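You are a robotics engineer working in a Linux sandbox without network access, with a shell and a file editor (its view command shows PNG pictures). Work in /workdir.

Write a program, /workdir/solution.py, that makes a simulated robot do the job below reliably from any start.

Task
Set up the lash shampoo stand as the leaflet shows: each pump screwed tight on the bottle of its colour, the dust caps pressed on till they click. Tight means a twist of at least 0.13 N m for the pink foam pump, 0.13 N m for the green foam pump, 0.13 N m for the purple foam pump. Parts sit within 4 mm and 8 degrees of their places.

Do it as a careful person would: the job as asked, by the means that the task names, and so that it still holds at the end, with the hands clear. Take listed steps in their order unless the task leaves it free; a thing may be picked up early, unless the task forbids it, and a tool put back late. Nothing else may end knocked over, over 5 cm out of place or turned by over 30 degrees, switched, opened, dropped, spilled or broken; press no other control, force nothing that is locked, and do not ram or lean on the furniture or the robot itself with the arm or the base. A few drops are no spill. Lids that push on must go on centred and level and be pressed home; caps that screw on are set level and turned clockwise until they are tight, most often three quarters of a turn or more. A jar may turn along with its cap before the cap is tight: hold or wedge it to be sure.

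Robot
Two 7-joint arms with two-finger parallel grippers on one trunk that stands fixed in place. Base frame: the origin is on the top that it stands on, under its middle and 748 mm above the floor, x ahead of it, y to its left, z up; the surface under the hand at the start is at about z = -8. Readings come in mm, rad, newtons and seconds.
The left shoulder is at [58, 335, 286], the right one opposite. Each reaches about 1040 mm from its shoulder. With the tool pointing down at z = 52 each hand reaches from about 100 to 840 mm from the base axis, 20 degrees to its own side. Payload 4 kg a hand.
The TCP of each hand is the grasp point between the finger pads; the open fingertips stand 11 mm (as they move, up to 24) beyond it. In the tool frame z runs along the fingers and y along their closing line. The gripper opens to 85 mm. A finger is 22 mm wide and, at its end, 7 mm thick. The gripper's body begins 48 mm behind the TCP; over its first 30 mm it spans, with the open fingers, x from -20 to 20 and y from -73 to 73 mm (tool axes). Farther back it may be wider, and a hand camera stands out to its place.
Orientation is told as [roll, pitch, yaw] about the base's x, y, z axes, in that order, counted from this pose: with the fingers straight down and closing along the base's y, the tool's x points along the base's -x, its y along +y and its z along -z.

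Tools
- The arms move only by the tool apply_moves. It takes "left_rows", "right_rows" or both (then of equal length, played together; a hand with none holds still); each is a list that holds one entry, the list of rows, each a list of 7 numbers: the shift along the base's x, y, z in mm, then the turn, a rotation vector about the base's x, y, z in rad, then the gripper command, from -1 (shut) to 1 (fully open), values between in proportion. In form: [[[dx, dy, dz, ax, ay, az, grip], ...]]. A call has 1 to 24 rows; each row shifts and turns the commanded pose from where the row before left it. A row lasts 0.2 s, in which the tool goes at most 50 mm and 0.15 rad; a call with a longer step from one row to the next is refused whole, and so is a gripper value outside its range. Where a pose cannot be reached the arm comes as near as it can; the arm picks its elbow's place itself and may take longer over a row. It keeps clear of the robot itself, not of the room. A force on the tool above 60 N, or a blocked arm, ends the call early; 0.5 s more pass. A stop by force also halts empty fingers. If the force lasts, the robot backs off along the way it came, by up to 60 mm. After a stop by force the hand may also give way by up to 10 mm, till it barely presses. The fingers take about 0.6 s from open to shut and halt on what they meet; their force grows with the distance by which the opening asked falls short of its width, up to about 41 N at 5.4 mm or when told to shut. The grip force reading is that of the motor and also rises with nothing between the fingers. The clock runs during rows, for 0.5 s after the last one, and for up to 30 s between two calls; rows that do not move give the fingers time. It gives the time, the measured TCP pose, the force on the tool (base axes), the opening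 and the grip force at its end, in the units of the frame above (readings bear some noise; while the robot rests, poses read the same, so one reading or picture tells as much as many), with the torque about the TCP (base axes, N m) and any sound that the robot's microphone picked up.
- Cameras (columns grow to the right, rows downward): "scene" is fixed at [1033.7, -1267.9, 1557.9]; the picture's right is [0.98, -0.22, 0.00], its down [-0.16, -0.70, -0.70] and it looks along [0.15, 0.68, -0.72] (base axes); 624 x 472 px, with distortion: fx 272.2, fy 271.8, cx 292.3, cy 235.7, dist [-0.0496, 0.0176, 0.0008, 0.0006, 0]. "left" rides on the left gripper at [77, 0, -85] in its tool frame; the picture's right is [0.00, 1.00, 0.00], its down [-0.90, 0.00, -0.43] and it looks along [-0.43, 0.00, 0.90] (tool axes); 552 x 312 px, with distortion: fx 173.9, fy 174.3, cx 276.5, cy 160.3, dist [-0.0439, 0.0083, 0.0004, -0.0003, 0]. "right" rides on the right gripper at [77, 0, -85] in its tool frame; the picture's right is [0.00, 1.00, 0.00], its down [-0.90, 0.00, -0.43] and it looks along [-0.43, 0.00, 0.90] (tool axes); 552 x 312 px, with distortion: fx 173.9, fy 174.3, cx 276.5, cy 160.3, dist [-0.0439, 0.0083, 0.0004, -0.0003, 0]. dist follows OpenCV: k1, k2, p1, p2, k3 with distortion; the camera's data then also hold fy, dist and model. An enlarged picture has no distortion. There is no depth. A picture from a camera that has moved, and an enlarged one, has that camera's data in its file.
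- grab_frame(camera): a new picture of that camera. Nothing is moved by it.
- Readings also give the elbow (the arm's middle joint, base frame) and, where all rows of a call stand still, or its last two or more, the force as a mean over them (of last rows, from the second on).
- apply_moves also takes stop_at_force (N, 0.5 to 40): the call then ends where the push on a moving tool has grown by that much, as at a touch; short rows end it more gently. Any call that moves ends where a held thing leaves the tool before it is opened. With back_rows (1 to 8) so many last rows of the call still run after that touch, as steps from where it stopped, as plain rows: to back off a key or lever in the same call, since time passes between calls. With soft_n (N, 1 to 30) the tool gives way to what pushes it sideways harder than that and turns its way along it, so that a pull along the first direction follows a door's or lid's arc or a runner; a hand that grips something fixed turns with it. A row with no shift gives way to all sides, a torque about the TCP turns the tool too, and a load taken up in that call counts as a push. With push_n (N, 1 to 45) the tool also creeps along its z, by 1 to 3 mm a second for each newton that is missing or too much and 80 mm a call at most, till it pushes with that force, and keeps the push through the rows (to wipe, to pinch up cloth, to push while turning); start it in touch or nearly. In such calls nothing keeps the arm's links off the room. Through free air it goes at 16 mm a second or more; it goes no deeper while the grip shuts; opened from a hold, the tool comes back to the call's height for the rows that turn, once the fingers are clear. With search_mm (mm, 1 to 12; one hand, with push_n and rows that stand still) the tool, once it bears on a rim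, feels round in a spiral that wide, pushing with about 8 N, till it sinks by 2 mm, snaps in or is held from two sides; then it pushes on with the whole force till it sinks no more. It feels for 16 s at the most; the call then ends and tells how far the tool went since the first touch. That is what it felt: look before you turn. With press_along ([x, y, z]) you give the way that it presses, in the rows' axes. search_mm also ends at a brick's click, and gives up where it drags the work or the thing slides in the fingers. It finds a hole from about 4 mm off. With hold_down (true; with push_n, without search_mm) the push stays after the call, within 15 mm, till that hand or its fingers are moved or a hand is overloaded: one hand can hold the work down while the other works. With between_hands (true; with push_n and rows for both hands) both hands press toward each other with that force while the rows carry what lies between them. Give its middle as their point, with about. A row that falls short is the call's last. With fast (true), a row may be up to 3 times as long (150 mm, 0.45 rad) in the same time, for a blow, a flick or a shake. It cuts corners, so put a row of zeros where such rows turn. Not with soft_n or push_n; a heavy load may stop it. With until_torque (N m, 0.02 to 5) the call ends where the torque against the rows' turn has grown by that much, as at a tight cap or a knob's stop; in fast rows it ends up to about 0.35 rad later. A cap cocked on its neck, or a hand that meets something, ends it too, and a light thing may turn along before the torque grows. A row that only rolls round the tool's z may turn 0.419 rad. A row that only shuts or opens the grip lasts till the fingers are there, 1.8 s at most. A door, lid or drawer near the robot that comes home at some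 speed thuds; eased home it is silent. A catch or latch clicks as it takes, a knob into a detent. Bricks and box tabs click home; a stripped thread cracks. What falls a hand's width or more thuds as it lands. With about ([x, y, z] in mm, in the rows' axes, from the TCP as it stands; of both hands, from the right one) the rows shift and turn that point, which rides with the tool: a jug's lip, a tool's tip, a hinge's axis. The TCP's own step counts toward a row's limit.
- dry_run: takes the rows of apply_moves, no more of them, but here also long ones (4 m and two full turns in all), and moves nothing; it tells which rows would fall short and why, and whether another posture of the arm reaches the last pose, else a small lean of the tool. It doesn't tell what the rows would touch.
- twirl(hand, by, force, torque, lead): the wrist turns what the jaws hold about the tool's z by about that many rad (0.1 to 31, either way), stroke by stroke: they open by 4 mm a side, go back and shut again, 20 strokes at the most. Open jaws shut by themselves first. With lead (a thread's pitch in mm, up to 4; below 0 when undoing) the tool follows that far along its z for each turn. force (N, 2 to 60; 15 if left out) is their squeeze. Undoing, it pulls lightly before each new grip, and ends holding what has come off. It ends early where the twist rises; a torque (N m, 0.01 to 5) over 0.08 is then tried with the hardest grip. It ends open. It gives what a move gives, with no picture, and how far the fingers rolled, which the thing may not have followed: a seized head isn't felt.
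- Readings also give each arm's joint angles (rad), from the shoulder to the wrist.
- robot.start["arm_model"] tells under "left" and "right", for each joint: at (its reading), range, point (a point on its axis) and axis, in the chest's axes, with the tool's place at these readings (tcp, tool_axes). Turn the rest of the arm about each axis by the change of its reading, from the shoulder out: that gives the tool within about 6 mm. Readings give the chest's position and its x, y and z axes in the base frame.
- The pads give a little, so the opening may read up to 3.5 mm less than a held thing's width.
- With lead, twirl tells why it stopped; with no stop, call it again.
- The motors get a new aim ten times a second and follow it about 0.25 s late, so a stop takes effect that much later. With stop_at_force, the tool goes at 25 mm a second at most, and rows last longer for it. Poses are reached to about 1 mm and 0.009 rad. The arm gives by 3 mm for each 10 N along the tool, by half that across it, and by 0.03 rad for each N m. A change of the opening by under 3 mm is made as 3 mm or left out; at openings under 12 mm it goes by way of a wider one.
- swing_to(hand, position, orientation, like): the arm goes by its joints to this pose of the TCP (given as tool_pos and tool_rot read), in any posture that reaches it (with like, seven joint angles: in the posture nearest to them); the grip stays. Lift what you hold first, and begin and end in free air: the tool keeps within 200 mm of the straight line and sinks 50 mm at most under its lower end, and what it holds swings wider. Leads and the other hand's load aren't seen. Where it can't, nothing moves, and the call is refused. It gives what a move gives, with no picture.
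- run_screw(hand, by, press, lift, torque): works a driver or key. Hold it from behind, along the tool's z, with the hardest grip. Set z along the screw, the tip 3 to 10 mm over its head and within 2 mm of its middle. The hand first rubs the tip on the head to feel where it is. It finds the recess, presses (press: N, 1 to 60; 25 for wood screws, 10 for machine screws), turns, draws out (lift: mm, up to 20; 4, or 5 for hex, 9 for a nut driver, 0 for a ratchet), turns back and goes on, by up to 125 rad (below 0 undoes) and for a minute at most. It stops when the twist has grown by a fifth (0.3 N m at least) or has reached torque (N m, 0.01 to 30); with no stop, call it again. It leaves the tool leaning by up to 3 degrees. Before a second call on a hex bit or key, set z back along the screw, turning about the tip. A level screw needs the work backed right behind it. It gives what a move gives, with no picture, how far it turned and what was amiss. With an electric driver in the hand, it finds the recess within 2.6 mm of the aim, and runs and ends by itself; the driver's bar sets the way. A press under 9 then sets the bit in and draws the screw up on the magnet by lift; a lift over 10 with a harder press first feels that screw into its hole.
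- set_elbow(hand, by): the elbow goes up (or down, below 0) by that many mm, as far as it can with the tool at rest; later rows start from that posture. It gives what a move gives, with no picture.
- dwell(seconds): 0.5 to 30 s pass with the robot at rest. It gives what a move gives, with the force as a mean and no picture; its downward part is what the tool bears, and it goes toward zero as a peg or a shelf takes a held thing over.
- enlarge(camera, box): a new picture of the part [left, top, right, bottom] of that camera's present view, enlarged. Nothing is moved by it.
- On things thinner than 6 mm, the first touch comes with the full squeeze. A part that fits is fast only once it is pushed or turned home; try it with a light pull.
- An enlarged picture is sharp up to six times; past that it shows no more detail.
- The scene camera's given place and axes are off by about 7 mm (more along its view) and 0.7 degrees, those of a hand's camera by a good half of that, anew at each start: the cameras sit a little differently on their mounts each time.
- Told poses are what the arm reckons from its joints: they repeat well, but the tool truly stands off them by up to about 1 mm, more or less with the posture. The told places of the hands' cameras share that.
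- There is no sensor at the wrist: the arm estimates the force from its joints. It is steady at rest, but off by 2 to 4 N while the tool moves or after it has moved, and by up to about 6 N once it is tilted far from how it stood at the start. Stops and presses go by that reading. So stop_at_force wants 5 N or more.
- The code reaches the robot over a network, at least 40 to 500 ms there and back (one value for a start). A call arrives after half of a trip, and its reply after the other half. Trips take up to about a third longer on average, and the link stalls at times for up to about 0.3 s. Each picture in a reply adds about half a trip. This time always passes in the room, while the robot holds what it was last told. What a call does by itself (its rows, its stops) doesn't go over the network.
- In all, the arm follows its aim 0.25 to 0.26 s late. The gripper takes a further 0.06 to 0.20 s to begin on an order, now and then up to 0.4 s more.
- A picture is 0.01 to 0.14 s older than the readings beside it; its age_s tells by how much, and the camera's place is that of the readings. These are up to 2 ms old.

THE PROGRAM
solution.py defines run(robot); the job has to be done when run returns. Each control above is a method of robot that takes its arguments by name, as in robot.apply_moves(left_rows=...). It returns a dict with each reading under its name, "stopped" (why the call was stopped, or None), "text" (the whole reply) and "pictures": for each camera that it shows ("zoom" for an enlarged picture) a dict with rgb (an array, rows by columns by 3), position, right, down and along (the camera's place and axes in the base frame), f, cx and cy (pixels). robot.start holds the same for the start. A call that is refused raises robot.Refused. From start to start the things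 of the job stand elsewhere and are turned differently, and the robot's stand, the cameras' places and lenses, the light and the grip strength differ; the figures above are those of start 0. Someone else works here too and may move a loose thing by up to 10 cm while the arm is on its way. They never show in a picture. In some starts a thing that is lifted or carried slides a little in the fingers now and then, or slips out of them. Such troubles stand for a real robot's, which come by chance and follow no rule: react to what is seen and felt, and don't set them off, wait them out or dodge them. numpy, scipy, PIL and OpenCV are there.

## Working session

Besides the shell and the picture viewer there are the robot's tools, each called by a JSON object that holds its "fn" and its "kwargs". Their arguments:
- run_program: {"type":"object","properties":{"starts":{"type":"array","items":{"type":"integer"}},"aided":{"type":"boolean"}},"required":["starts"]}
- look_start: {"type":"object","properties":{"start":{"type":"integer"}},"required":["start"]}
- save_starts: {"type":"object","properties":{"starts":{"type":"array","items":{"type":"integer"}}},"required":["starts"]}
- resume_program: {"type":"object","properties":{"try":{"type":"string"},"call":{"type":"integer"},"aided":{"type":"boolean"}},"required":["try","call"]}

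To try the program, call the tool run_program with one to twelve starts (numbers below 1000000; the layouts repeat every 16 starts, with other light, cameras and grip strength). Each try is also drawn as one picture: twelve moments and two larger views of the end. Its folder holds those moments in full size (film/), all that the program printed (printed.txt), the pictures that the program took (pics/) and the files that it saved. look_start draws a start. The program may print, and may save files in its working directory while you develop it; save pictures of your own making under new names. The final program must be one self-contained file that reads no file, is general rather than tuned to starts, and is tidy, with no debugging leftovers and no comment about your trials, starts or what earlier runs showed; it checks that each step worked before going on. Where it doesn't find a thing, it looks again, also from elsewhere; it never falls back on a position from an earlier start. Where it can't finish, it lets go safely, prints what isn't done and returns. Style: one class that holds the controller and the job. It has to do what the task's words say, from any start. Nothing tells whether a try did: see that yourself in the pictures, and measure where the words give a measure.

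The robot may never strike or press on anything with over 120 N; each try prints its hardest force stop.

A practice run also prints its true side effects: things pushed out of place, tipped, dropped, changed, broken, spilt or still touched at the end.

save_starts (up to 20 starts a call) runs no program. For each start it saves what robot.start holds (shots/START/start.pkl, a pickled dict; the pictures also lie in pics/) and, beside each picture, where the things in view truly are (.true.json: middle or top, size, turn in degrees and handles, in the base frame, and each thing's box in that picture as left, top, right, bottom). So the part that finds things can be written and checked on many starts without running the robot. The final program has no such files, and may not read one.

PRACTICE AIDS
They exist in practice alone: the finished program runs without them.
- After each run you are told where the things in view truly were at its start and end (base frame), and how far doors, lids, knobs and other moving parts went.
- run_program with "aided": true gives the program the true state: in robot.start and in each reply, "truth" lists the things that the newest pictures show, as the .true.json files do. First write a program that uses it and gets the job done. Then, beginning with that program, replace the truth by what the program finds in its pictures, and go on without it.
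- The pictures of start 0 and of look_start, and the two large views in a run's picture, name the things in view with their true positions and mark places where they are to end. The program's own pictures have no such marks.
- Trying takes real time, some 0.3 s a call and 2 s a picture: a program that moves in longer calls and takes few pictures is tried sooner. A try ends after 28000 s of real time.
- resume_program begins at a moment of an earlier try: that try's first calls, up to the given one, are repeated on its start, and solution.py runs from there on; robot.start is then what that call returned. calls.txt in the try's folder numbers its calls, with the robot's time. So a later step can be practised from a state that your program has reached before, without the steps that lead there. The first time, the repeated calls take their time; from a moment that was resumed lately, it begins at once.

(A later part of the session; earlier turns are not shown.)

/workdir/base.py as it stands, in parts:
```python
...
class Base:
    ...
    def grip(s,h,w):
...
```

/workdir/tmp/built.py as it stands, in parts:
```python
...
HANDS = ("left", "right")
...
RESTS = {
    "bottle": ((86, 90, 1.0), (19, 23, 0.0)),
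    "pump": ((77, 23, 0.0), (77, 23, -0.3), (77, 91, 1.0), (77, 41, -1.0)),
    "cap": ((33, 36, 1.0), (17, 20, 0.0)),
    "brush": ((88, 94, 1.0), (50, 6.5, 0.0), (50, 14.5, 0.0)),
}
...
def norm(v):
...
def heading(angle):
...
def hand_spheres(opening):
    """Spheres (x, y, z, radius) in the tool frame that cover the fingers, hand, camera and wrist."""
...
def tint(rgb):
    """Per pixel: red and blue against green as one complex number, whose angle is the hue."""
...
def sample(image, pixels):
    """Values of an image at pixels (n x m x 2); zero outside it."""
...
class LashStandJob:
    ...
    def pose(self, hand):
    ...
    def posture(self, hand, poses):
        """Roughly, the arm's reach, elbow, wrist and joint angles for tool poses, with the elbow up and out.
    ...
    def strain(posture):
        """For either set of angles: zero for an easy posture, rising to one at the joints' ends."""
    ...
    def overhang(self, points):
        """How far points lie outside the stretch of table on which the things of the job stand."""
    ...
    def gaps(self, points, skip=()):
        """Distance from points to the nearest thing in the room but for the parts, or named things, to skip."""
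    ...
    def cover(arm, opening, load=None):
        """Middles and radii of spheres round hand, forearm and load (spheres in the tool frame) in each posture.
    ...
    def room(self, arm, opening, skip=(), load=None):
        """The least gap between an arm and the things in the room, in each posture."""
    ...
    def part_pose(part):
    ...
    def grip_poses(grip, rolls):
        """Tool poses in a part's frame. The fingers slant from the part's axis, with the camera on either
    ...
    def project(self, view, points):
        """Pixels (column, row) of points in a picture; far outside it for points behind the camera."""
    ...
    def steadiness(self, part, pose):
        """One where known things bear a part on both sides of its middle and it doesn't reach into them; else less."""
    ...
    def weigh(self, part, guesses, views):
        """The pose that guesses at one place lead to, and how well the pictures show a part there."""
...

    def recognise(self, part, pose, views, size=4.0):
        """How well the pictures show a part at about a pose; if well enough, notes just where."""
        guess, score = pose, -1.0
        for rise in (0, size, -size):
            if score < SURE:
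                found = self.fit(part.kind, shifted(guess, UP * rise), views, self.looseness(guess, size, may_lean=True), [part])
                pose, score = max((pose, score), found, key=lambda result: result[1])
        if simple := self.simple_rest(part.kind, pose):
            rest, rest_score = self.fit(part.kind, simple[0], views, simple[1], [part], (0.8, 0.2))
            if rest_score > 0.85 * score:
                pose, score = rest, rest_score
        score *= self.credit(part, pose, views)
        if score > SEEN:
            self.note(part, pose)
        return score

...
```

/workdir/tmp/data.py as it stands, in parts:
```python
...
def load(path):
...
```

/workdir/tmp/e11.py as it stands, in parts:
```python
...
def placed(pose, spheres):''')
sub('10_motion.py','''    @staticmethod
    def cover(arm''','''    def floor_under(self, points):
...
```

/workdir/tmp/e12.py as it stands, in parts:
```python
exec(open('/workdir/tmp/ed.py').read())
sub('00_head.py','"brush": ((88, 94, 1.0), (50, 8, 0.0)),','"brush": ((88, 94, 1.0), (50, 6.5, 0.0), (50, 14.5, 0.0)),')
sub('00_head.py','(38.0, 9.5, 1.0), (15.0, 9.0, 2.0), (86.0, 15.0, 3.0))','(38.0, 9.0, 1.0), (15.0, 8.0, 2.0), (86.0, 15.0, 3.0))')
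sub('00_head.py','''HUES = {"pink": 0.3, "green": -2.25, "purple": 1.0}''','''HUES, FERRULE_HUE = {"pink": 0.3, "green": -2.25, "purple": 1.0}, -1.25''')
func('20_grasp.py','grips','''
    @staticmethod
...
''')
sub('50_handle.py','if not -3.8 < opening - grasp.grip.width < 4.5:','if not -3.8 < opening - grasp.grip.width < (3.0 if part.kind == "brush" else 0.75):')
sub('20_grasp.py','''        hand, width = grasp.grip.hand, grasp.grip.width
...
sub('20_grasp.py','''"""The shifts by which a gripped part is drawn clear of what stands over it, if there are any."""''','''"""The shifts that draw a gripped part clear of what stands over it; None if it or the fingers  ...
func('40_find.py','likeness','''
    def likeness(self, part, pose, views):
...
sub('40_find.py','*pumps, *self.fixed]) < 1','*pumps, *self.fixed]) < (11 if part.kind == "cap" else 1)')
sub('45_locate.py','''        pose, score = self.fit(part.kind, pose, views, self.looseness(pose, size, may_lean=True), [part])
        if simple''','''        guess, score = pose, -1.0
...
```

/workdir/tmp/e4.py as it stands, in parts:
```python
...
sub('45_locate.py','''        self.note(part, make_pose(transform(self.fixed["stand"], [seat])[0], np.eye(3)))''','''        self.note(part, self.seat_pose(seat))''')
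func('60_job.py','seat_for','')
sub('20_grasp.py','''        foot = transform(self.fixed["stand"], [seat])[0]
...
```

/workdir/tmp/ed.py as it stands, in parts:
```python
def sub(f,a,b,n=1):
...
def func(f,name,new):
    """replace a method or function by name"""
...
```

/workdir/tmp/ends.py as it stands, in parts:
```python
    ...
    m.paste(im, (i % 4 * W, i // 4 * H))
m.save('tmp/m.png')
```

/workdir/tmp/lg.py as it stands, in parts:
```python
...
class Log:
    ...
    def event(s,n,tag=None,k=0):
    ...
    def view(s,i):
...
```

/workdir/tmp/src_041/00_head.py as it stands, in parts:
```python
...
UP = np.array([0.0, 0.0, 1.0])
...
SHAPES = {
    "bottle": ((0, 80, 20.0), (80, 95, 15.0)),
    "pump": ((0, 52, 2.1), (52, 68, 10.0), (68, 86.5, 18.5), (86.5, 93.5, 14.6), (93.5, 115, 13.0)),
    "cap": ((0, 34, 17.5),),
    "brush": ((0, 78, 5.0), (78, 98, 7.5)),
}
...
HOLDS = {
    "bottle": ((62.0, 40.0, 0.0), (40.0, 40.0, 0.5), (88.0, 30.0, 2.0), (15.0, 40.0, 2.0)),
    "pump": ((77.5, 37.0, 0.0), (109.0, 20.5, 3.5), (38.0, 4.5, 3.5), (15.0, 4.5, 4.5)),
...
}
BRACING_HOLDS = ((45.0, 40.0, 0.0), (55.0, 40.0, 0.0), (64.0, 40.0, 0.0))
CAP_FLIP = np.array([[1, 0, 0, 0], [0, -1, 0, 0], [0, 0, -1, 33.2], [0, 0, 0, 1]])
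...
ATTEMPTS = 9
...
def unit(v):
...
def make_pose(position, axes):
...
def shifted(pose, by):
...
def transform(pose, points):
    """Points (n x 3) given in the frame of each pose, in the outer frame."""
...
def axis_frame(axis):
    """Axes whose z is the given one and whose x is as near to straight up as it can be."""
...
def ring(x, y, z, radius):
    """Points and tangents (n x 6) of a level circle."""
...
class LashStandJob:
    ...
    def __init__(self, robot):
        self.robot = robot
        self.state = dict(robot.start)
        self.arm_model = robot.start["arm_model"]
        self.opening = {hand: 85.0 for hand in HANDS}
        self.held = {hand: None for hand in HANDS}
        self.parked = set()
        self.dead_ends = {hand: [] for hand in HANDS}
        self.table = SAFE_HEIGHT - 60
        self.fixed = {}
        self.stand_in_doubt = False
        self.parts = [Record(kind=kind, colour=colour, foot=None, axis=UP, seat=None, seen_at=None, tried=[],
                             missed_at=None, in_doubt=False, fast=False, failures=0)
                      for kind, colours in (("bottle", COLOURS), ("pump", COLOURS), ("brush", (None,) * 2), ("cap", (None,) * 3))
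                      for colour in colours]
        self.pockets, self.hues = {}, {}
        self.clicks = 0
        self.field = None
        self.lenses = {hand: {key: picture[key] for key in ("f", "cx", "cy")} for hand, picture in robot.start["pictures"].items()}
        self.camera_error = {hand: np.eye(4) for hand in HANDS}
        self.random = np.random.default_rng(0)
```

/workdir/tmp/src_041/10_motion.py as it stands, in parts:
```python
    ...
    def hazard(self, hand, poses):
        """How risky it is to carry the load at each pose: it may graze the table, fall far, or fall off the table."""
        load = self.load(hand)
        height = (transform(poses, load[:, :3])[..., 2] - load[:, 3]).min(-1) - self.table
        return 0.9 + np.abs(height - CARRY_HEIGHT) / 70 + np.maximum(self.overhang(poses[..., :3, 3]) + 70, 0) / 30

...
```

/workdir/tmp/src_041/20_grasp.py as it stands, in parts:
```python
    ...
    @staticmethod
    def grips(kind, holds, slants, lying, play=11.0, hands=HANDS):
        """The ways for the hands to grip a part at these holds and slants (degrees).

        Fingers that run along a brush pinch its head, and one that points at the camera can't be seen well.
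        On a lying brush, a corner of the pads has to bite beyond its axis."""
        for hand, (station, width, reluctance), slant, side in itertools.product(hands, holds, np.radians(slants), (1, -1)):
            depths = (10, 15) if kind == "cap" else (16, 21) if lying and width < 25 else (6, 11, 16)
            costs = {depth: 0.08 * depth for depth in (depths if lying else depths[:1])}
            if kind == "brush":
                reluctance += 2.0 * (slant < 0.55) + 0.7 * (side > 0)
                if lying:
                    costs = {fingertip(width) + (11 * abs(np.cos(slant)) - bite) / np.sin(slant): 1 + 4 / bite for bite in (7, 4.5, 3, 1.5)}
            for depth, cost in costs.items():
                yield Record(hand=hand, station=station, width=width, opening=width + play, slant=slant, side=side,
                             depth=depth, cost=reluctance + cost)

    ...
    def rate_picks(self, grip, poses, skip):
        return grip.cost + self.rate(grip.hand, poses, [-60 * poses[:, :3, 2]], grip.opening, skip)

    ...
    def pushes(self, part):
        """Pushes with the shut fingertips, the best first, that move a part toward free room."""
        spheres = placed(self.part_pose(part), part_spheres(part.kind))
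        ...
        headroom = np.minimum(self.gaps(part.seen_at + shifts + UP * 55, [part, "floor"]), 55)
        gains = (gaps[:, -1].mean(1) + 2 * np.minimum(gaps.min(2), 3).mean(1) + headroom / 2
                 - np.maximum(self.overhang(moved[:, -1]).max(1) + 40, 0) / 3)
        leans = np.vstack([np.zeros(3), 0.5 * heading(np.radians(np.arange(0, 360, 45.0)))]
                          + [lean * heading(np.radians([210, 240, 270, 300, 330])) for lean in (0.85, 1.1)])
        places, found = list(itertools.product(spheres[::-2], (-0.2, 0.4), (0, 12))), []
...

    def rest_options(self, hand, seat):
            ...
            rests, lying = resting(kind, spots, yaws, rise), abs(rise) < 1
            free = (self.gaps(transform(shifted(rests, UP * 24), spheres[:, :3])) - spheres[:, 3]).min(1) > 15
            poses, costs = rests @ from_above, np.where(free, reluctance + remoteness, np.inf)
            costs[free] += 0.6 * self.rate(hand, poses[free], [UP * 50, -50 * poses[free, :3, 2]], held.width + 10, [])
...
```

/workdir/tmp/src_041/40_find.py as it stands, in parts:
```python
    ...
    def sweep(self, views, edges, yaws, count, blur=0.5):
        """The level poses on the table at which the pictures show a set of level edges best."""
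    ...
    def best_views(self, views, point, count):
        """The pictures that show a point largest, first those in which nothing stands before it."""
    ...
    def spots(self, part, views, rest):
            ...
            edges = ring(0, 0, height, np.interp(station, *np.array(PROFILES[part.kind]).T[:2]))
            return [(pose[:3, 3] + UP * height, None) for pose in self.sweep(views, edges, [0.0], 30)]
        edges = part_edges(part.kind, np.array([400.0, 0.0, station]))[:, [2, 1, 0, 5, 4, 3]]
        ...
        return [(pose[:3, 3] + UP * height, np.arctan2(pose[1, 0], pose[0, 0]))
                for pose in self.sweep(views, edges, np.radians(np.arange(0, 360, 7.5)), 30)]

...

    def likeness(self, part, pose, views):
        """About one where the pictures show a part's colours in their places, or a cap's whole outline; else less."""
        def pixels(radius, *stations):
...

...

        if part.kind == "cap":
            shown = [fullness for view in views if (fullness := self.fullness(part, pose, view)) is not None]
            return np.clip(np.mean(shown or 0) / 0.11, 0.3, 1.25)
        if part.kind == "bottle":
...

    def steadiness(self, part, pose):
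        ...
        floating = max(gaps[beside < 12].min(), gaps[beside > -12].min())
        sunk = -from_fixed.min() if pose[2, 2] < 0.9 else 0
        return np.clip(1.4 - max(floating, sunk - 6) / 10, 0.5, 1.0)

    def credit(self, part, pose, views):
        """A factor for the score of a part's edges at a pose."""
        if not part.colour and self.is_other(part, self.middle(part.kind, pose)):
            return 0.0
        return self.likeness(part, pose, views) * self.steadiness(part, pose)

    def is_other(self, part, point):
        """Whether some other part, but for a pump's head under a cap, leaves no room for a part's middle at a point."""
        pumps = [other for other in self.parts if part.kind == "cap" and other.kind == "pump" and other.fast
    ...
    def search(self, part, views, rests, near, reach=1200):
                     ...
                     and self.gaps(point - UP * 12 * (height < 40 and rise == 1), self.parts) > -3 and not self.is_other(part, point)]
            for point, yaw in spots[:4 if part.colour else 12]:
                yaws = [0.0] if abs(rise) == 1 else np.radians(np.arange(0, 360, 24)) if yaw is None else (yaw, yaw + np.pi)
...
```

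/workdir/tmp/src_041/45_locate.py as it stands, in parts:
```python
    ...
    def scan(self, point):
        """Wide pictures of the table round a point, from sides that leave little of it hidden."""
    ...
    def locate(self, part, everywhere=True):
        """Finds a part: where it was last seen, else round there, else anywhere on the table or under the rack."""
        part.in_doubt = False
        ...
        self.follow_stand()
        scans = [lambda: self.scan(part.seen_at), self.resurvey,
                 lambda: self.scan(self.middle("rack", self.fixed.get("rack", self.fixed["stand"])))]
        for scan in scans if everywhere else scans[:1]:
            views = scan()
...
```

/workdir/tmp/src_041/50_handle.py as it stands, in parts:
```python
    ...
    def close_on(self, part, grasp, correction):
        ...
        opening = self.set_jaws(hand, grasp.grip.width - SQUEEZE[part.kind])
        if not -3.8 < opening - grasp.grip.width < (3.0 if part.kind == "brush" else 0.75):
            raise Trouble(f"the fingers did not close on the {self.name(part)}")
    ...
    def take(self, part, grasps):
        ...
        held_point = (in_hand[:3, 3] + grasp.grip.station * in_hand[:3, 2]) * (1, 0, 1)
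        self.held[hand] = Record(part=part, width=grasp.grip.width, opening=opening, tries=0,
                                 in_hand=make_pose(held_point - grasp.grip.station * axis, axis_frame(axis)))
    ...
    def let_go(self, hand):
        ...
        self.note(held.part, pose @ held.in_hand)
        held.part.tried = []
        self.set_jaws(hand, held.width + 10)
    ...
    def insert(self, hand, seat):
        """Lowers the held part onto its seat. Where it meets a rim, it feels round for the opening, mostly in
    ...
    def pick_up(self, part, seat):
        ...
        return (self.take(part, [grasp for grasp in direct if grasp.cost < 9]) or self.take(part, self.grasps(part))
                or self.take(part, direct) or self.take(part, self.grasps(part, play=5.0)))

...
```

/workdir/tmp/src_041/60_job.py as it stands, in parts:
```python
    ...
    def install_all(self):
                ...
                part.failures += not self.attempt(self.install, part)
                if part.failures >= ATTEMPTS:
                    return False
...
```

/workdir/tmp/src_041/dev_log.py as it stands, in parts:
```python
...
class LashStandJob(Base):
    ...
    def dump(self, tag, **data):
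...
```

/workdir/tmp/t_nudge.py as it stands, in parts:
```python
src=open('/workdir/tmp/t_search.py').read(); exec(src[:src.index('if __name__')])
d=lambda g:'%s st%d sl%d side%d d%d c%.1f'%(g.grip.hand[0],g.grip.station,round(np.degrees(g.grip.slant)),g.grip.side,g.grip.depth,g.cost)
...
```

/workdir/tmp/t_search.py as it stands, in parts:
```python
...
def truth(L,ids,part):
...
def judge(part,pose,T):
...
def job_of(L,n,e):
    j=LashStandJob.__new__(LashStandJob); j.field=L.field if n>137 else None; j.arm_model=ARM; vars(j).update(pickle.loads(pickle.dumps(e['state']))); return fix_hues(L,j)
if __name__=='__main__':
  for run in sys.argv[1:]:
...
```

```bash
cd /workdir; cat > tmp/t_pale.py <<'E'
src=open('/workdir/tmp/t_search.py').read(); exec(src[:src.index('if __name__')])
out=[]
for run in sys.argv[2:]:
    L=Log(run)
    for tag,n,e in L.ev:
        if tag!='recognise' or e['state']['parts'][e['part']].kind!='cap': continue
        j=job_of(L,n,e); part=j.parts[e['part']]
        if n<780 and np.random.rand()<0.7: continue
        views=[L.view(i) for i in e['views']]; got=[]
        cr=j.credit; j.credit=lambda part,pose,views: got.append(pose) or cr(part,pose,views)
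        s=j.recognise(part,e['pose'],views,e['size']); pose=got[0]; err=judge(part,pose,truth(L,e['views'],part))
        if s<0.15 and err>8: continue
        c=pose[:3,3]+pose[:3,2]*17; P=[]
        for v in views:
            px=j.project(v,c); r=v.f*40/norm(c-v.told[:3,3]); g=np.dstack(np.meshgrid(*[np.linspace(-r,r,80)]*2))+px
            P.append(sample(v.rgb,g))
        out.append(dict(run=run,n=n,s=s,err=err,pose=pose,h=c[2]-j.table,P=P,over=j.overhang(c),leaf=j.gaps(c,[*j.parts,'floor',*[k for k in j.fixed if k!='leaflet']]),std=j.steadiness(part,pose)))
        if len(L.cache)>40: L.cache={}
pickle.dump(out,open(sys.argv[1],'wb'))
E
(python3 tmp/t_pale.py tmp/pale1.pkl 043_start14{1,2,3,6,7} &  python3 tmp/t_pale.py tmp/pale2.pkl 043_start14{8,9} 040_start11{4,5,6,8} 041_start1{19,21,26,27}; wait)
cat > tmp/t_pale2.py <<'E'
exec(open('/workdir/tmp/data.py').read())
D=pickle.load(open('tmp/pale1.pkl','rb'))+pickle.load(open('tmp/pale2.pkl','rb'))
R=np.hypot(*np.meshgrid(*[np.linspace(-40,40,80)]*2))
for d in D:
    d['in']=np.mean([np.median(np.abs(tint(p))[R<14]) for p in d['P']]); d['out']=np.mean([np.median(np.abs(tint(p))[(R>26)&(R<34)]) for p in d['P']])
T=[d for d in D if d['err']<8]; F=[d for d in D if d['err']>25]
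print(len(T),len(F),'true in',np.percentile([d['in'] for d in T],[5,50,90,95,100]), 'true s',np.percentile([d['s'] for d in T],[1,5,10,25,50]))
for d in sorted(T,key=lambda d:-d['in'])[:6]+sorted(F,key=lambda d:-d['s'])[:34]: print(d['run'][-3:],d['n'],'T' if d['err']<8 else 'F',*[f"{k} {d[k]:.2f}" for k in ('s','in','out','std')],*[f"{k} {d[k]:.0f}" for k in ('h','over','leaf')], f"z {d['pose'][2,2]:.2f}")
E
python3 tmp/t_pale2.py
```

```text
198 51 true in [0.03 0.08 0.13 0.18 0.23] true s [0.2  0.25 0.28 0.33 0.38]
143 1408 T s 0.30 in 0.23 out 0.43 std 1.00 h 48 over -142 leaf 127 z 1.00
143 1393 T s 0.39 in 0.23 out 0.37 std 1.00 h 49 over -127 leaf 127 z 1.00
143 1366 T s 0.45 in 0.22 out 0.45 std 1.00 h 50 over -142 leaf 127 z 1.00
143 1356 T s 0.43 in 0.22 out 0.45 std 1.00 h 50 over -142 leaf 127 z 1.00
143 1413 T s 0.36 in 0.21 out 0.48 std 1.00 h 51 over -143 leaf 127 z 0.99
143 1331 T s 0.34 in 0.21 out 0.47 std 1.00 h 48 over -130 leaf 127 z 1.00
118 1340 F s 0.42 in 0.08 out 0.08 std 1.00 h 21 over -33 leaf 127 z 1.00
118 1377 F s 0.36 in 0.50 out 0.41 std 1.00 h 16 over 69 leaf 127 z 0.07
118 1739 F s 0.32 in 0.14 out 0.19 std 1.00 h 32 over -181 leaf 127 z -0.15
141 1201 F s 0.32 in 0.52 out 0.49 std 1.00 h 8 over 57 leaf 127 z -0.10
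118 1743 F s 0.32 in 0.48 out 0.08 std 1.00 h 27 over -187 leaf 98 z 0.07
141 1628 F s 0.30 in 0.49 out 0.45 std 1.00 h 13 over 71 leaf 127 z -0.04
142 1436 F s 0.30 in 0.06 out 0.18 std 1.00 h 23 over -183 leaf 64 z 0.00
142 1411 F s 0.30 in 0.43 out 0.30 std 1.00 h 44 over -158 leaf 9 z -0.08
118 1739 F s 0.29 in 0.47 out 0.08 std 1.00 h 28 over -187 leaf 99 z 0.06
143 1099 F s 0.29 in 0.32 out 0.19 std 0.88 h 16 over -175 leaf 6 z 0.01
142 1466 F s 0.29 in 0.57 out 0.54 std 1.00 h 19 over 73 leaf 127 z 0.07
118 1980 F s 0.29 in 0.44 out 0.11 std 1.00 h 26 over -152 leaf 127 z 0.16
118 1470 F s 0.28 in 0.50 out 0.10 std 1.00 h 26 over -194 leaf 102 z 0.05
141 1616 F s 0.28 in 0.49 out 0.45 std 1.00 h 14 over 71 leaf 127 z -0.03
118 1405 F s 0.28 in 0.14 out 0.17 std 1.00 h 18 over -138 leaf 127 z 1.00
118 2035 F s 0.28 in 0.45 out 0.11 std 1.00 h 27 over -149 leaf 127 z 0.16
118 2090 F s 0.28 in 0.45 out 0.12 std 1.00 h 26 over -149 leaf 127 z 0.16
141 1573 F s 0.27 in 0.49 out 0.46 std 0.82 h 23 over 68 leaf 127 z -0.09
118 1829 F s 0.27 in 0.48 out 0.11 std 1.00 h 26 over -160 leaf 127 z 0.18
118 1926 F s 0.27 in 0.44 out 0.10 std 1.00 h 26 over -153 leaf 127 z 0.13
142 1480 F s 0.27 in 0.63 out 0.60 std 1.00 h 20 over 74 leaf 127 z 0.04
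143 1147 F s 0.26 in 0.25 out 0.19 std 1.00 h 17 over -105 leaf 22 z 0.00
118 1470 F s 0.26 in 0.14 out 0.29 std 1.00 h 25 over -186 leaf 127 z -0.01
141 1505 F s 0.26 in 0.49 out 0.51 std 1.00 h 8 over 75 leaf 127 z 0.11
147 1179 F s 0.26 in 0.45 out 0.43 std 1.00 h 16 over 83 leaf 127 z 0.10
141 925 F s 0.25 in 0.50 out 0.49 std 1.00 h 16 over 57 leaf 127 z 0.08
143 974 F s 0.25 in 0.26 out 0.19 std 0.64 h 19 over -176 leaf 4 z -0.03
142 1240 F s 0.24 in 0.43 out 0.30 std 1.00 h 43 over -159 leaf 9 z -0.02
118 1335 F s 0.22 in 0.15 out 0.17 std 1.00 h 17 over -128 leaf 8 z 0.19
141 1166 F s 0.22 in 0.11 out 0.31 std 1.00 h 119 over -115 leaf 127 z 0.95
141 1031 F s 0.22 in 0.49 out 0.48 std 0.73 h 24 over 63 leaf 127 z 0.02
141 1075 F s 0.22 in 0.45 out 0.45 std 1.00 h 12 over 55 leaf 127 z -0.01
141 1530 F s 0.21 in 0.52 out 0.48 std 0.97 h 22 over 70 leaf 127 z -0.11
141 1112 F s 0.21 in 0.46 out 0.45 std 1.00 h 10 over 59 leaf 127 z -0.12
```

```bash
cd /workdir; cat tmp/ed.py; cat > tmp/e13.py <<'E'
exec(open('/workdir/tmp/ed.py').read())
# paleness of caps
sub('40_find.py', '''    def likeness(self, part, pose, views):
        """About one where the pictures show a part's colours in their places, or a cap's whole outline; else less."""''',
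'''    def paleness(self, point, views):
        """One where the pictures show colours as washed out as they are through a cap at a point; else less."""
        excess = []
        for view in views:
            facing = make_pose(point, axis_frame(unit(point - view.told[:3, 3])))
            inside, outside = (np.median(np.abs(tint(sample(view.rgb, self.project(view, transform(facing, circle[None, :, :3]))))))
                               for circle in (ring(0, 0, 0, 10), ring(0, 0, 0, 30)))
            excess.append(inside - 0.3 * outside)
        return np.interp(np.mean(excess or 0), (0.15, 0.28), (1.0, 0.3))

    def likeness(self, part, pose, views):
        """About one where the pictures show a part's colours in their places, and a cap's whole outline; else less."""''')
sub('40_find.py', '''            return np.clip(np.mean(shown or 0) / 0.11, 0.3, 1.25)''',
 '''            return np.clip(np.mean(shown or 0) / 0.11, 0.3, 1.25) * self.paleness(self.middle("cap", pose), views)''')
sub('40_find.py', '''            for point, yaw in spots[:4 if part.colour else 12]:''',
'''            if part.kind == "cap":
                spots = [(point, yaw) for point, yaw in spots if self.paleness(point, self.best_views(views, point, 3)) > 0.6]
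            for point, yaw in spots[:4 if part.colour else 12]:''')
sub('40_find.py', '''self.sweep(views, edges, [0.0], 30)]''', '''self.sweep(views, edges, [0.0], 60)]''')
sub('40_find.py', '''np.radians(np.arange(0, 360, 7.5)), 30)]''', '''np.radians(np.arange(0, 360, 7.5)), 60)]''')
sub('40_find.py', '''        sunk = -from_fixed.min() if pose[2, 2] < 0.9 else 0
        return np.clip(1.4 - max(floating, sunk - 6) / 10, 0.5, 1.0)''',
'''        sunk = -from_fixed.min() - (1 if part.kind == "cap" else 6) if pose[2, 2] < 0.9 else 0
        return np.clip(1.4 - max(floating, sunk) / 10, 0.5, 1.0)''')
func('40_find.py', 'credit', '''    def credit(self, part, pose, views):
        """A factor for the score of a part's edges at a pose; less for each time that it couldn't be taken from there."""
        middle = self.middle(part.kind, pose)
        if not part.colour and self.is_other(part, middle):
            return 0.0
        letdowns = 0 if part.colour else sum(norm(middle - place) < 20 for place in part.letdowns[1:])
        return self.likeness(part, pose, views) * self.steadiness(part, pose) * 0.86 ** letdowns
''')
sub('00_head.py', '''missed_at=None, in_doubt=False, fast=False, failures=0)''', '''missed_at=None, letdowns=[], in_doubt=False, fast=False, failures=0)''')
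sub('60_job.py', '''                if part.failures >= ATTEMPTS:''', '''                if part.foot is not None and part.seat is None:
                    part.letdowns.append(part.seen_at)
                if part.failures >= ATTEMPTS:''')
sub('50_handle.py', '''        held.part.tried = []''', '''        held.part.tried, held.part.letdowns = [], []''')
# closing width
sub('50_handle.py', '''        if not -3.8 < opening - grasp.grip.width < (3.0 if part.kind == "brush" else 0.75):''',
'''        widest = max(2 * radius for first, last, radius in SHAPES[part.kind] if first - 13 < grasp.grip.station < last + 13)
        if not grasp.grip.width - 3.8 < opening < widest + (3.5 if part.kind == "brush" else 0.75):''')
sub('50_handle.py', '''Record(part=part, width=grasp.grip.width, opening=opening, tries=0,''', '''Record(part=part, width=max(grasp.grip.width, opening), opening=opening, tries=0,''')
sub('00_head.py', '''(88.0, 30.0, 2.0)''', '''(94.0, 30.0, 3.0)''')
# rests clear of rims
sub('20_grasp.py', '''            free = (self.gaps(transform(shifted(rests, UP * 24), spheres[:, :3])) - spheres[:, 3]).min(1) > 15
''', '''            beside, above = ((self.gaps(transform(rests, spheres[:, :3]) + UP * lift, ["floor"]) - spheres[:, 3]).min(1) for lift in (0, 24))
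            free = (beside > (3 if kind == "pump" else 12)) & (above > 15)
''')
# pushes must not squeeze the part into things
sub('20_grasp.py', '''        gains = (gaps[:, -1].mean(1) + 2 * np.minimum(gaps.min(2), 3).mean(1) + headroom / 2
''', '''        jam = np.maximum(min((self.gaps(spheres[:, :3], [part, "floor"]) - spheres[:, 3]).min(), 0) - gaps.min((1, 2)), 0)
        gains = (gaps[:, -1].mean(1) + 2 * np.minimum(gaps.min(2), 3).mean(1) + headroom / 2 - 2 * jam
''')
sub('10_motion.py', '''np.maximum(self.overhang(poses[..., :3, 3]) + 70, 0) / 30''', '''np.maximum(self.overhang(poses[..., :3, 3]) + 55 + height / 2, 0) / 30''')
E
python3 tmp/e13.py; cat tmp/t_nudge.py; python3 tmp/t_nudge.py 043_start143 1313 1331; (KIND=cap LATE=1 python3 tmp/t_search.py 043_start141 | grep -E " [4-9] [0-9] | [0-9][0-9] [0-9] " & KIND=cap python3 tmp/t_rec.py 043_start143 043_start142 043_start141 > tmp/o.txt; wait); cat tmp/o.txt | cut -c10-
```

```text
def sub(f,a,b,n=1):
    s=open('/workdir/src/'+f).read(); assert s.count(a)>=1,(f,a); assert n==0 or s.count(a)==1,('many',f,a); open('/workdir/src/'+f,'w').write(s.replace(a,b))
def func(f,name,new):
    """replace a method or function by name"""
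    import re
    s=open('/workdir/src/'+f).read()
    m=re.search(r'^( *)(@[\w.]+\n *)?def '+name+r'\(',s,re.M); assert m,name
    ind=m.group(1); body=s.index('\n',m.end())
    e=re.search(r'\n\n+(?= {0,%d}[^ \n])|\n*\Z'%len(ind),s[body:])
    open('/workdir/src/'+f,'w').write(s[:m.start()]+new.strip('\n')+s[body+e.start():] if new else s[:m.start()]+s[body+e.end():])
src=open('/workdir/tmp/t_search.py').read(); exec(src[:src.index('if __name__')])
d=lambda g:'%s st%d sl%d side%d d%d c%.1f'%(g.grip.hand[0],g.grip.station,round(np.degrees(g.grip.slant)),g.grip.side,g.grip.depth,g.cost)
for a in sys.argv[1:]:
    if 'start' in a: L=Log(a); run=a; continue
    e=L.event(int(a),'recognise',-1); j=job_of(L,int(a),e); j.dead_ends={h:[] for h in HANDS}; p=j.parts[e['part']]; p.tried=[]
    s=j.recognise(p,e['pose'],[L.view(i) for i in e['views']],e['size']); print(run,a,j.name(p),f'{s:.2f}',p.seen_at,p.axis,judge(p,j.part_pose(p),truth(L,e['views'],p)))
    for nm,G in (('direct',j.grasps(p,j.seat_for(p))),('any',j.grasps(p)),('tight',j.grasps(p,play=5.))): print('   ',nm,len(G),[d(g) for g in G[:2]])
    if not G:
        t=time.time(); P=j.pushes(p); print('    pushes',len(P),f'{time.time()-t:.0f}s',[(q.hand[0],q.way[:2].round().tolist(),round(float(q.cost),1)) for q in P[:3]])Traceback (most recent call last):
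  File "/workdir/tmp/t_nudge.py", line 6, in <module>
    s=j.recognise(p,e['pose'],[L.view(i) for i in e['views']],e['size']); print(run,a,j.name(p),f'{s:.2f}',p.seen_at,p.axis,judge(p,j.part_pose(p),truth(L,e['views'],p)))
  File "/workdir/tmp/built.py", line 1500, in recognise
    score *= self.credit(part, pose, views)
             ~~~~~~~~~~~^^^^^^^^^^^^^^^^^^^
  File "/workdir/tmp/built.py", line 1371, in credit
    letdowns = 0 if part.colour else sum(norm(middle - place) < 20 for place in part.letdowns[1:])
                                                                                ^^^^^^^^^^^^^
AttributeError: 'types.SimpleNamespace' object has no attribute 'letdowns'
Traceback (most recent call last):
  File "/workdir/tmp/t_rec.py", line 10, in <module>
    s=j.recognise(part,e['pose'],views,e['size']); pose,l,st=got[0]; err=judge(part,pose,truth(L,e['views'],part)); c+=1
  File "/workdir/tmp/built.py", line 1500, in recognise
    score *= self.credit(part, pose, views)
             ~~~~~~~~~~~^^^^^^^^^^^^^^^^^^^
  File "/workdir/tmp/t_rec.py", line 9, in <lambda>
    cr=j.credit; j.credit=lambda part,pose,views: got.append((pose,j.likeness(part,pose,views),j.steadiness(part,pose))) or cr(part,pose,views)
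                                                                                                                            ~~^^^^^^^^^^^^^^^^^
  File "/workdir/tmp/built.py", line 1371, in credit
    letdowns = 0 if part.colour else sum(norm(middle - place) < 20 for place in part.letdowns[1:])
                                                                                ^^^^^^^^^^^^^
AttributeError: 'types.SimpleNamespace' object has no attribute 'letdowns'
Traceback (most recent call last):
  File "/workdir/tmp/t_search.py", line 32, in <module>
    views=[L.view(i) for i in e['views']]; t=time.time(); r=j.search(part,views,e['rests'],e.get('near',part.seen_at),e.get('reach',1200)); T=truth(L,e['views'],part)
                                                            ~~~~~~~~^^^^^^^^^^^^^^^^^^^^^^^^^^^^^^^^^^^^^^^^^^^^^^^^^^^^^^^^^^^^^^^^^^^^^^
  File "/workdir/tmp/built.py", line 1397, in search
    pose, score = self.weigh(part, [make_pose(point - station * axis, axis_frame(axis)) for axis in axes], views)
                  ~~~~~~~~~~^^^^^^^^^^^^^^^^^^^^^^^^^^^^^^^^^^^^^^^^^^^^^^^^^^^^^^^^^^^^^^^^^^^^^^^^^^^^^^^^^^^^^
  File "/workdir/tmp/built.py", line 1383, in weigh
    return pose, score * self.credit(part, pose, self.best_views(views, self.middle(part.kind, pose), 6))
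                         ~~~~~~~~~~~^^^^^^^^^^^^^^^^^^^^^^^^^^^^^^^^^^^^^^^^^^^^^^^^^^^^^^^^^^^^^^^^^^^^^
  File "/workdir/tmp/built.py", line 1371, in credit
    letdowns = 0 if part.colour else sum(norm(middle - place) < 20 for place in part.letdowns[1:])
                                                                                ^^^^^^^^^^^^^
AttributeError: 'types.SimpleNamespace' object has no attribute 'letdowns'
```

```bash
cd /workdir; sed -i 's/; return fix_hues(L,j)$/; [vars(p).setdefault("letdowns",[]) for p in j.parts]; return fix_hues(L,j)/' tmp/t_search.py; python3 tmp/t_nudge.py 043_start143 1313 1331; (KIND=cap LATE=1 python3 tmp/t_search.py 043_start141 | grep -E " [4-9] [0-9] | [0-9][0-9] [0-9] " & KIND=cap python3 tmp/t_rec.py 043_start143 043_start142 043_start141 > tmp/o.txt; wait); cat tmp/o.txt | cut -c10-
```

```text
043_start143 1313 cap 0.50 [688.89 172.71  43.02] [0. 0. 1.] 0.4908105472401956
    direct 0 []
    any 0 []
    tight 0 []
    pushes 21 1s [('l', [-35.0, 0.0], 8.1), ('l', [-22.0, -8.0], 8.9), ('l', [-23.0, 0.0], 9.0)]
043_start143 1331 cap 0.34 [669.9  173.58  42.57] [0. 0. 1.] 1.0187187293852742
    direct 0 []
    any 0 []
    tight 0 []
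    pushes 26 2s [('l', [-12.0, -20.0], 14.8), ('l', [-12.0, -20.0], 14.8), ('l', [-12.0, -20.0], 15.1)]
043_start141 863 cap 4 2 3.5s 0.16/3 0.08/86 0.06/75 0.05/183 0.05/236
043_start141 920 cap 4 2 3.0s 0.25/2 0.10/208 0.08/293 0.08/352 0.05/264
043_start141 972 cap 4 2 3.1s 0.27/2 0.17/2 0.05/35 0.04/4 0.04/34
043_start141 1067 cap 4 2 2.9s 0.10/254 0.07/303 0.04/331 0.04/156 0.03/156
043_start141 1095 cap 4 2 3.1s 0.03/103 0.03/11 0.03/134 0.03/158 0.03/182
043_start141 1126 cap 4 2 3.3s 0.07/394 0.03/126 0.03/294 0.03/158 0.02/104
043_start141 1150 cap 4 2 3.3s 0.07/107 0.03/363 0.03/439 0.03/7 0.03/253
043_start141 1190 cap 4 2 3.1s 0.23/149 0.08/15 0.05/176 0.04/193 0.03/287
043_start141 1228 cap 4 2 3.2s 0.23/2 0.11/186 0.05/126 0.04/340 0.03/271
043_start141 1272 cap 4 2 3.2s 0.08/43 0.05/363 0.04/233 0.03/258 0.03/47
043_start141 1366 cap 4 2 2.6s 0.02/179 0.02/320 0.02/259 0.02/212 0.02/150
043_start141 1470 cap 32 2 4.1s 0.07/291 0.04/441 0.03/728 0.03/340 0.03/271
043_start141 1494 cap 4 2 3.1s 0.03/89 0.02/31 0.02/117 0.02/196 0.02/235
043_start141 1561 cap 4 2 2.9s 0.14/1 0.11/188 0.04/215 0.03/34 0.03/71
143 974 cap 2.0 s 0.20 like 1.25 steady 0.50 err 323 z -0.03 h 20 seat False
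143 1147 cap 2.0 s 0.21 like 0.98 steady 1.00 err 373 z 0.00 h 17 seat False
143 43
142 1094 cap 4.0 s 0.11 like 0.74 steady 1.00 err 7 z -0.99 h 48 seat False
142 1436 cap 2.0 s 0.30 like 1.25 steady 1.00 err 274 z 0.00 h 23 seat False
142 50
141 1166 cap 4.0 s 0.22 like 1.22 steady 1.00 err 77 z 0.95 h 103 seat False
141 78
```

```bash
cd /workdir; cat > tmp/e14.py <<'E'
exec(open('/workdir/tmp/ed.py').read())
sub('20_grasp.py', '''        leans = np.vstack([np.zeros(3), 0.5 * heading(np.radians(np.arange(0, 360, 45.0)))]
                          + [lean * heading(np.radians([210, 240, 270, 300, 330])) for lean in (0.85, 1.1)])''',
'''        leans = np.vstack([np.zeros(3)] + [lean * heading(np.radians(np.arange(0, 360, 45.0))) for lean in (0.25, 0.5)]
                          + [lean * heading(np.radians(np.arange(180, 361, 30.0))) for lean in (0.85, 1.15)])''')
E
python3 tmp/e14.py;  python3 tmp/t_nudge.py 043_start143 1313 1331; cat > tmp/t_1.py <<'E'
src=open('/workdir/tmp/t_search.py').read(); exec(src[:src.index('if __name__')])
L=Log('043_start141'); e=L.event(1470,'search'); j=job_of(L,1470,e); p=j.parts[e['part']]; V=[L.view(i) for i in e['views']]; T=np.array([797,221,22.])
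for rest in RESTS['cap']:
    S=j.spots(p,V,rest); print(rest,[(k,s[0],s[1]) for k,s in enumerate(S) if norm((s[0]-T)[:2])<30])
print(e['near'])
B=j.best_views(V,T,6)
ps,s=j.weigh(p,[make_pose(T-17*a,axis_frame(a)) for a in heading(np.radians(np.arange(0,180,15)))],V); print(s,j.likeness(p,ps,B),ps[:3,2],j.middle('cap',ps))
I=[]
for v in B:
    px=j.project(v,T); g=np.dstack(np.meshgrid(*[np.linspace(-80,80,240)]*2))+px; I.append(sample(v.rgb,g)[...,::-1])
cv2.imwrite('tmp/m.png',np.hstack(I))
E
python3 tmp/t_1.py
```

```text
043_start143 1313 cap 0.50 [688.89 172.71  43.02] [0. 0. 1.] 0.4908105472401956
    direct 0 []
    any 0 []
    tight 0 []
    pushes 22 1s [('l', [-22.0, -8.0], 6.0), ('l', [-22.0, -8.0], 6.0), ('l', [-35.0, 0.0], 6.9)]
043_start143 1331 cap 0.34 [669.9  173.58  42.57] [0. 0. 1.] 1.0187187293852742
    direct 0 []
    any 0 []
    tight 0 []
    pushes 22 2s [('l', [-18.0, -15.0], 10.2), ('l', [-18.0, -15.0], 10.2), ('l', [-12.0, -20.0], 14.8)]
(33, 36, 1.0) [(38, array([788.  , 224.  ,  34.77]), None)]
(17, 20, 0.0) [(48, array([794.  , 222.  ,  18.77]), np.float64(0.5235987901687622))]
[ 617.89 -214.98    9.37]
0.0518546840920317 0.36593019643356484 [0.77 0.64 0.03] [798.38 220.6   23.14]
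```

View /workdir/tmp/m.png

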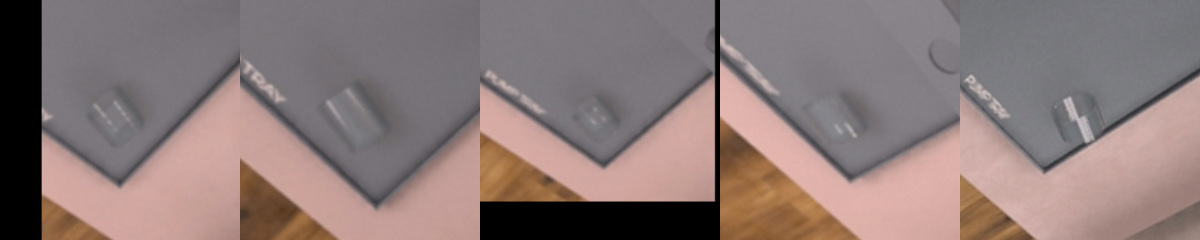

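```bash
cd /workdir; cat > tmp/t_1.py <<'E'
src=open('/workdir/tmp/t_search.py').read(); exec(src[:src.index('if __name__')])
L=Log('043_start143'); e=L.event(1313,'recognise',-1); j=job_of(L,1313,e); p=j.parts[e['part']]; j.dead_ends={h:[] for h in HANDS}
j.recognise(p,e['pose'],[L.view(i) for i in e['views']],e['size']); S=j.fixed['stand']; print(transform(np.linalg.inv(S),[p.seen_at]), S[:3,3])
for sl in (0,12,24,34,44,55,66):
  for d in (10,15,19):
    best=(-99,)
    for h in HANDS:
      for side in (1,-1):
        g=Record(slant=np.radians(sl),side=side,station=21,depth=d); rolls=np.radians(np.arange(0,360,7.5)); P=j.part_pose(p)@j.grip_poses(g,rolls); A=j.posture(h,P)
        st=j.strain(A).min(0); pts,r=j.cover(A,40); G=j.gaps(pts,[p])-r; room=np.where(st<1,G.min(1),-99); k=room.argmax()
        best=max(best,(round(float(room[k]),1),h,side,int(np.degrees(rolls[k])),round(float(st[k]),2),hand_spheres(40)[min(G[k].argmin(),39)].round().tolist(),'unreach',G.min(1).max().round(1)))
    if d!=15: print(sl,d,*best)
E
python3 tmp/t_1.py
```

```text
[[-41.5  -15.41  20.11]] [650.96 195.54  22.91]
0 10 -13.7 left 1 45 0.0 [0.0, 0.0, -102.0, 42.0] unreach -13.7
0 19 -10.0 left 1 112 0.0 [0.0, 24.0, -72.0, 24.0] unreach -10.0
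12 10 -6.2 left 1 37 0.43 [8.0, -24.0, 20.0, 4.0] unreach -6.2
12 19 -3.7 left 1 45 0.35 [7.0, 31.0, -22.0, 13.0] unreach -3.7
24 10 -4.6 left 1 45 0.96 [8.0, -24.0, 20.0, 4.0] unreach -4.6
24 19 -0.2 left 1 52 0.77 [7.0, 31.0, -22.0, 13.0] unreach -0.2
34 10 -4.3 left 1 59 0.84 [7.0, 31.0, -22.0, 13.0] unreach -2.2
34 19 0.3 left 1 59 0.89 [7.0, 31.0, -22.0, 13.0] unreach 1.7
44 10 -4.7 left 1 67 0.79 [7.0, 31.0, -22.0, 13.0] unreach -0.9
44 19 -0.2 left 1 67 0.83 [5.0, 26.0, 3.0, 6.0] unreach 2.0
55 10 -5.7 left 1 75 0.62 [7.0, 31.0, -22.0, 13.0] unreach -0.1
55 19 -1.5 left 1 75 0.66 [5.0, 26.0, 3.0, 6.0] unreach 2.5
66 10 -2.7 left 1 75 0.93 [5.0, 26.0, 3.0, 6.0] unreach 0.7
66 19 -0.7 left 1 75 0.99 [5.0, 26.0, 3.0, 6.0] unreach 3.1
```

```bash
cd /workdir; cat > tmp/e15.py <<'E'
exec(open('/workdir/tmp/ed.py').read())
sub('20_grasp.py', '''            depths = (10, 15) if kind == "cap" else (16, 21) if lying and width < 25 else (6, 11, 16)
            costs = {depth: 0.08 * depth for depth in (depths if lying else depths[:1])}
''', '''            depths = (10, 15) if kind == "cap" else (16, 21) if lying and width < 25 else (6, 11, 16)
            costs = {depth: 0.08 * depth for depth in (depths if lying else depths[:1]) + (19,) * (play == LEAST_PLAY)}
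''')
sub('20_grasp.py', '''                             depth=depth, cost=reluctance + cost)''', '''                             depth=depth, least_gap=min(play - 6, 0.8), cost=reluctance + cost)''')
sub('20_grasp.py', '''[-60 * poses[:, :3, 2]], grip.opening, skip)''', '''[-60 * poses[:, :3, 2]], grip.opening, skip, least=grip.least_gap)''')
sub('20_grasp.py', 'play=11.0', 'play=PLAY', 0)
sub('50_handle.py', 'play=5.0', 'play=LEAST_PLAY')
sub('00_head.py', '''BRACING_HOLDS =''', '''# How much wider than a part the jaws come round it: as a rule, and where there is no room for that.
PLAY, LEAST_PLAY = 11.0, 5.0
BRACING_HOLDS =''')
sub('45_locate.py', '''        scans = [lambda: self.scan(part.seen_at), self.resurvey,
                 lambda: self.scan(self.middle("rack", self.fixed.get("rack", self.fixed["stand"])))]
''', '''        places = sorted((self.middle(kind, pose) for kind, pose in self.fixed.items() if kind not in ("leaflet", "sockets")),
                        key=lambda place: norm(place - part.seen_at))
        scans = [functools.partial(self.scan, place) for place in (part.seen_at, *places)]
        scans.insert(1 if part.colour else 3, self.resurvey)
''')
sub('45_locate.py', '''else anywhere on the table or under the rack."""''', '''else on the stand, the trays and all the table."""')
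E
python3 tmp/e15.py;  python3 tmp/t_nudge.py 043_start143 1313 1331 043_start150 227 040_start118 1115 1131 040_start116 1244 1309 1362; cat tmp/t_rest.py | head -20
```

```text
043_start143 1313 cap 0.50 [688.89 172.71  43.02] [0. 0. 1.] 0.4908105472401956
    direct 0 []
    any 0 []
    tight 0 []
    pushes 22 2s [('l', [-22.0, -8.0], 6.0), ('l', [-22.0, -8.0], 6.0), ('l', [-35.0, 0.0], 6.9)]
043_start143 1331 cap 0.34 [669.9  173.58  42.57] [0. 0. 1.] 1.0187187293852742
    direct 0 []
    any 0 []
    tight 0 []
    pushes 22 2s [('l', [-18.0, -15.0], 10.2), ('l', [-18.0, -15.0], 10.2), ('l', [-12.0, -20.0], 14.8)]
043_start150 227 purple bottle 0.42 [ 462.23 -116.81   12.57] [ 0.75 -0.66  0.  ] 2.1682748743678957
    direct 0 []
    any 254 ['l st94 sl90 side1 d16 c5.5', 'r st94 sl90 side1 d16 c5.5']
    tight 268 ['l st94 sl90 side1 d11 c5.2', 'r st94 sl90 side1 d11 c5.2']
040_start118 1115 cap 0.26 [395.82 124.97  12.87] [-0.81 -0.58  0.06] 6.24559820967764
    direct 0 []
    any 0 []
    tight 0 []
    pushes 72 1s [('l', [52.0, 19.0], -6.0), ('l', [42.0, 35.0], -4.5), ('r', [42.0, 35.0], -4.5)]
040_start118 1131 cap 0.21 [379.82 106.29   8.53] [-0.7  -0.71 -0.  ] 1.0557667262307875
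    direct 0 []
    any 0 []
    tight 0 []
    pushes 15 4s [('l', [-33.0, -12.0], 1.9), ('l', [-18.0, -15.0], 2.5), ('l', [-18.0, -15.0], 2.5)]
040_start116 1244 brush 0.33 [336.77   4.97   3.97] [-0.07 -1.    0.04] 0.7885721257953623
    direct 0 []
    any 1 ['r st86 sl30 side-1 d40 c14.8']
    tight 1 ['r st86 sl30 side-1 d40 c14.2']
040_start116 1309 brush 0.43 [339.12  30.62   3.95] [-0.13 -0.99  0.04] 0.7561780609741721
    direct 0 []
    any 0 []
    tight 0 []
    pushes 24 6s [('l', [7.0, 42.0], 2.3), ('l', [7.0, 42.0], 2.3), ('r', [7.0, 42.0], 2.3)]
040_start116 1362 brush 0.29 [480.99 -80.03  15.1 ] [ 0.45 -0.88 -0.13] 6.443302630596165
    direct 42 ['r st54 sl35 side-1 d32 c4.1', 'r st54 sl35 side-1 d34 c4.2']
    any 1727 ['r st54 sl102 side-1 d22 c3.5', 'r st54 sl114 side-1 d21 c3.6']
    tight 1792 ['r st54 sl102 side-1 d23 c3.9', 'r st54 sl78 side-1 d22 c3.9']
src=open('/workdir/tmp/t_search.py').read(); exec(src[:src.index('if __name__')])
d=lambda g:'%s st%d sl%d side%d d%d c%.1f'%(g.grip.hand[0],g.grip.station,round(np.degrees(g.grip.slant)),g.grip.side,g.grip.depth,g.cost)
for run in sys.argv[1:]:
    L=Log(run); done=set()
    for tag,n,e in L.ev:
        if tag!='hold': continue
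        for flip in (0,1):
            j=job_of(L,n,e); hand=e['hand']; h=j.held[hand]; p=h.part
            if flip and p.kind!='cap': continue
            if flip: h.in_hand=h.in_hand@CAP_FLIP
            key=p.kind,round(np.degrees(np.arccos(-h.in_hand[2,2]))/20)
            if key in done: continue
            done.add(key); seat=j.seat_for(p); t=time.time(); R=j.rest_options(hand,seat); s=f'{run[4:]} {n} {p.kind} slant {np.degrees(np.arccos(-h.in_hand[2,2])):.0f} {time.time()-t:.1f}s {len(R)}'
            if R:
                rest=R[0]@h.in_hand; j.held[hand]=None; a=rest[:3,2]; j.note(p,resting(p.kind,j.floor_under(j.middle(p.kind,rest)),np.arctan2(a[1],a[0]),np.trunc(a[2]*1.001)))
                G=j.grasps(p,seat); s+=f' rise {a[2]:.1f} then '+(d(G[0]) if G else 'any '+str([d(g) for g in j.grasps(p)[:1]]))
            print(s,flush=True)  File "/workdir/tmp/e15.py", line 21
    sub('45_locate.py', '''else anywhere on the table or under the rack."""''', '''else on the stand, the trays and all the table."""')
                                                                                ^
SyntaxError: unterminated triple-quoted string literal (detected at line 21)
```

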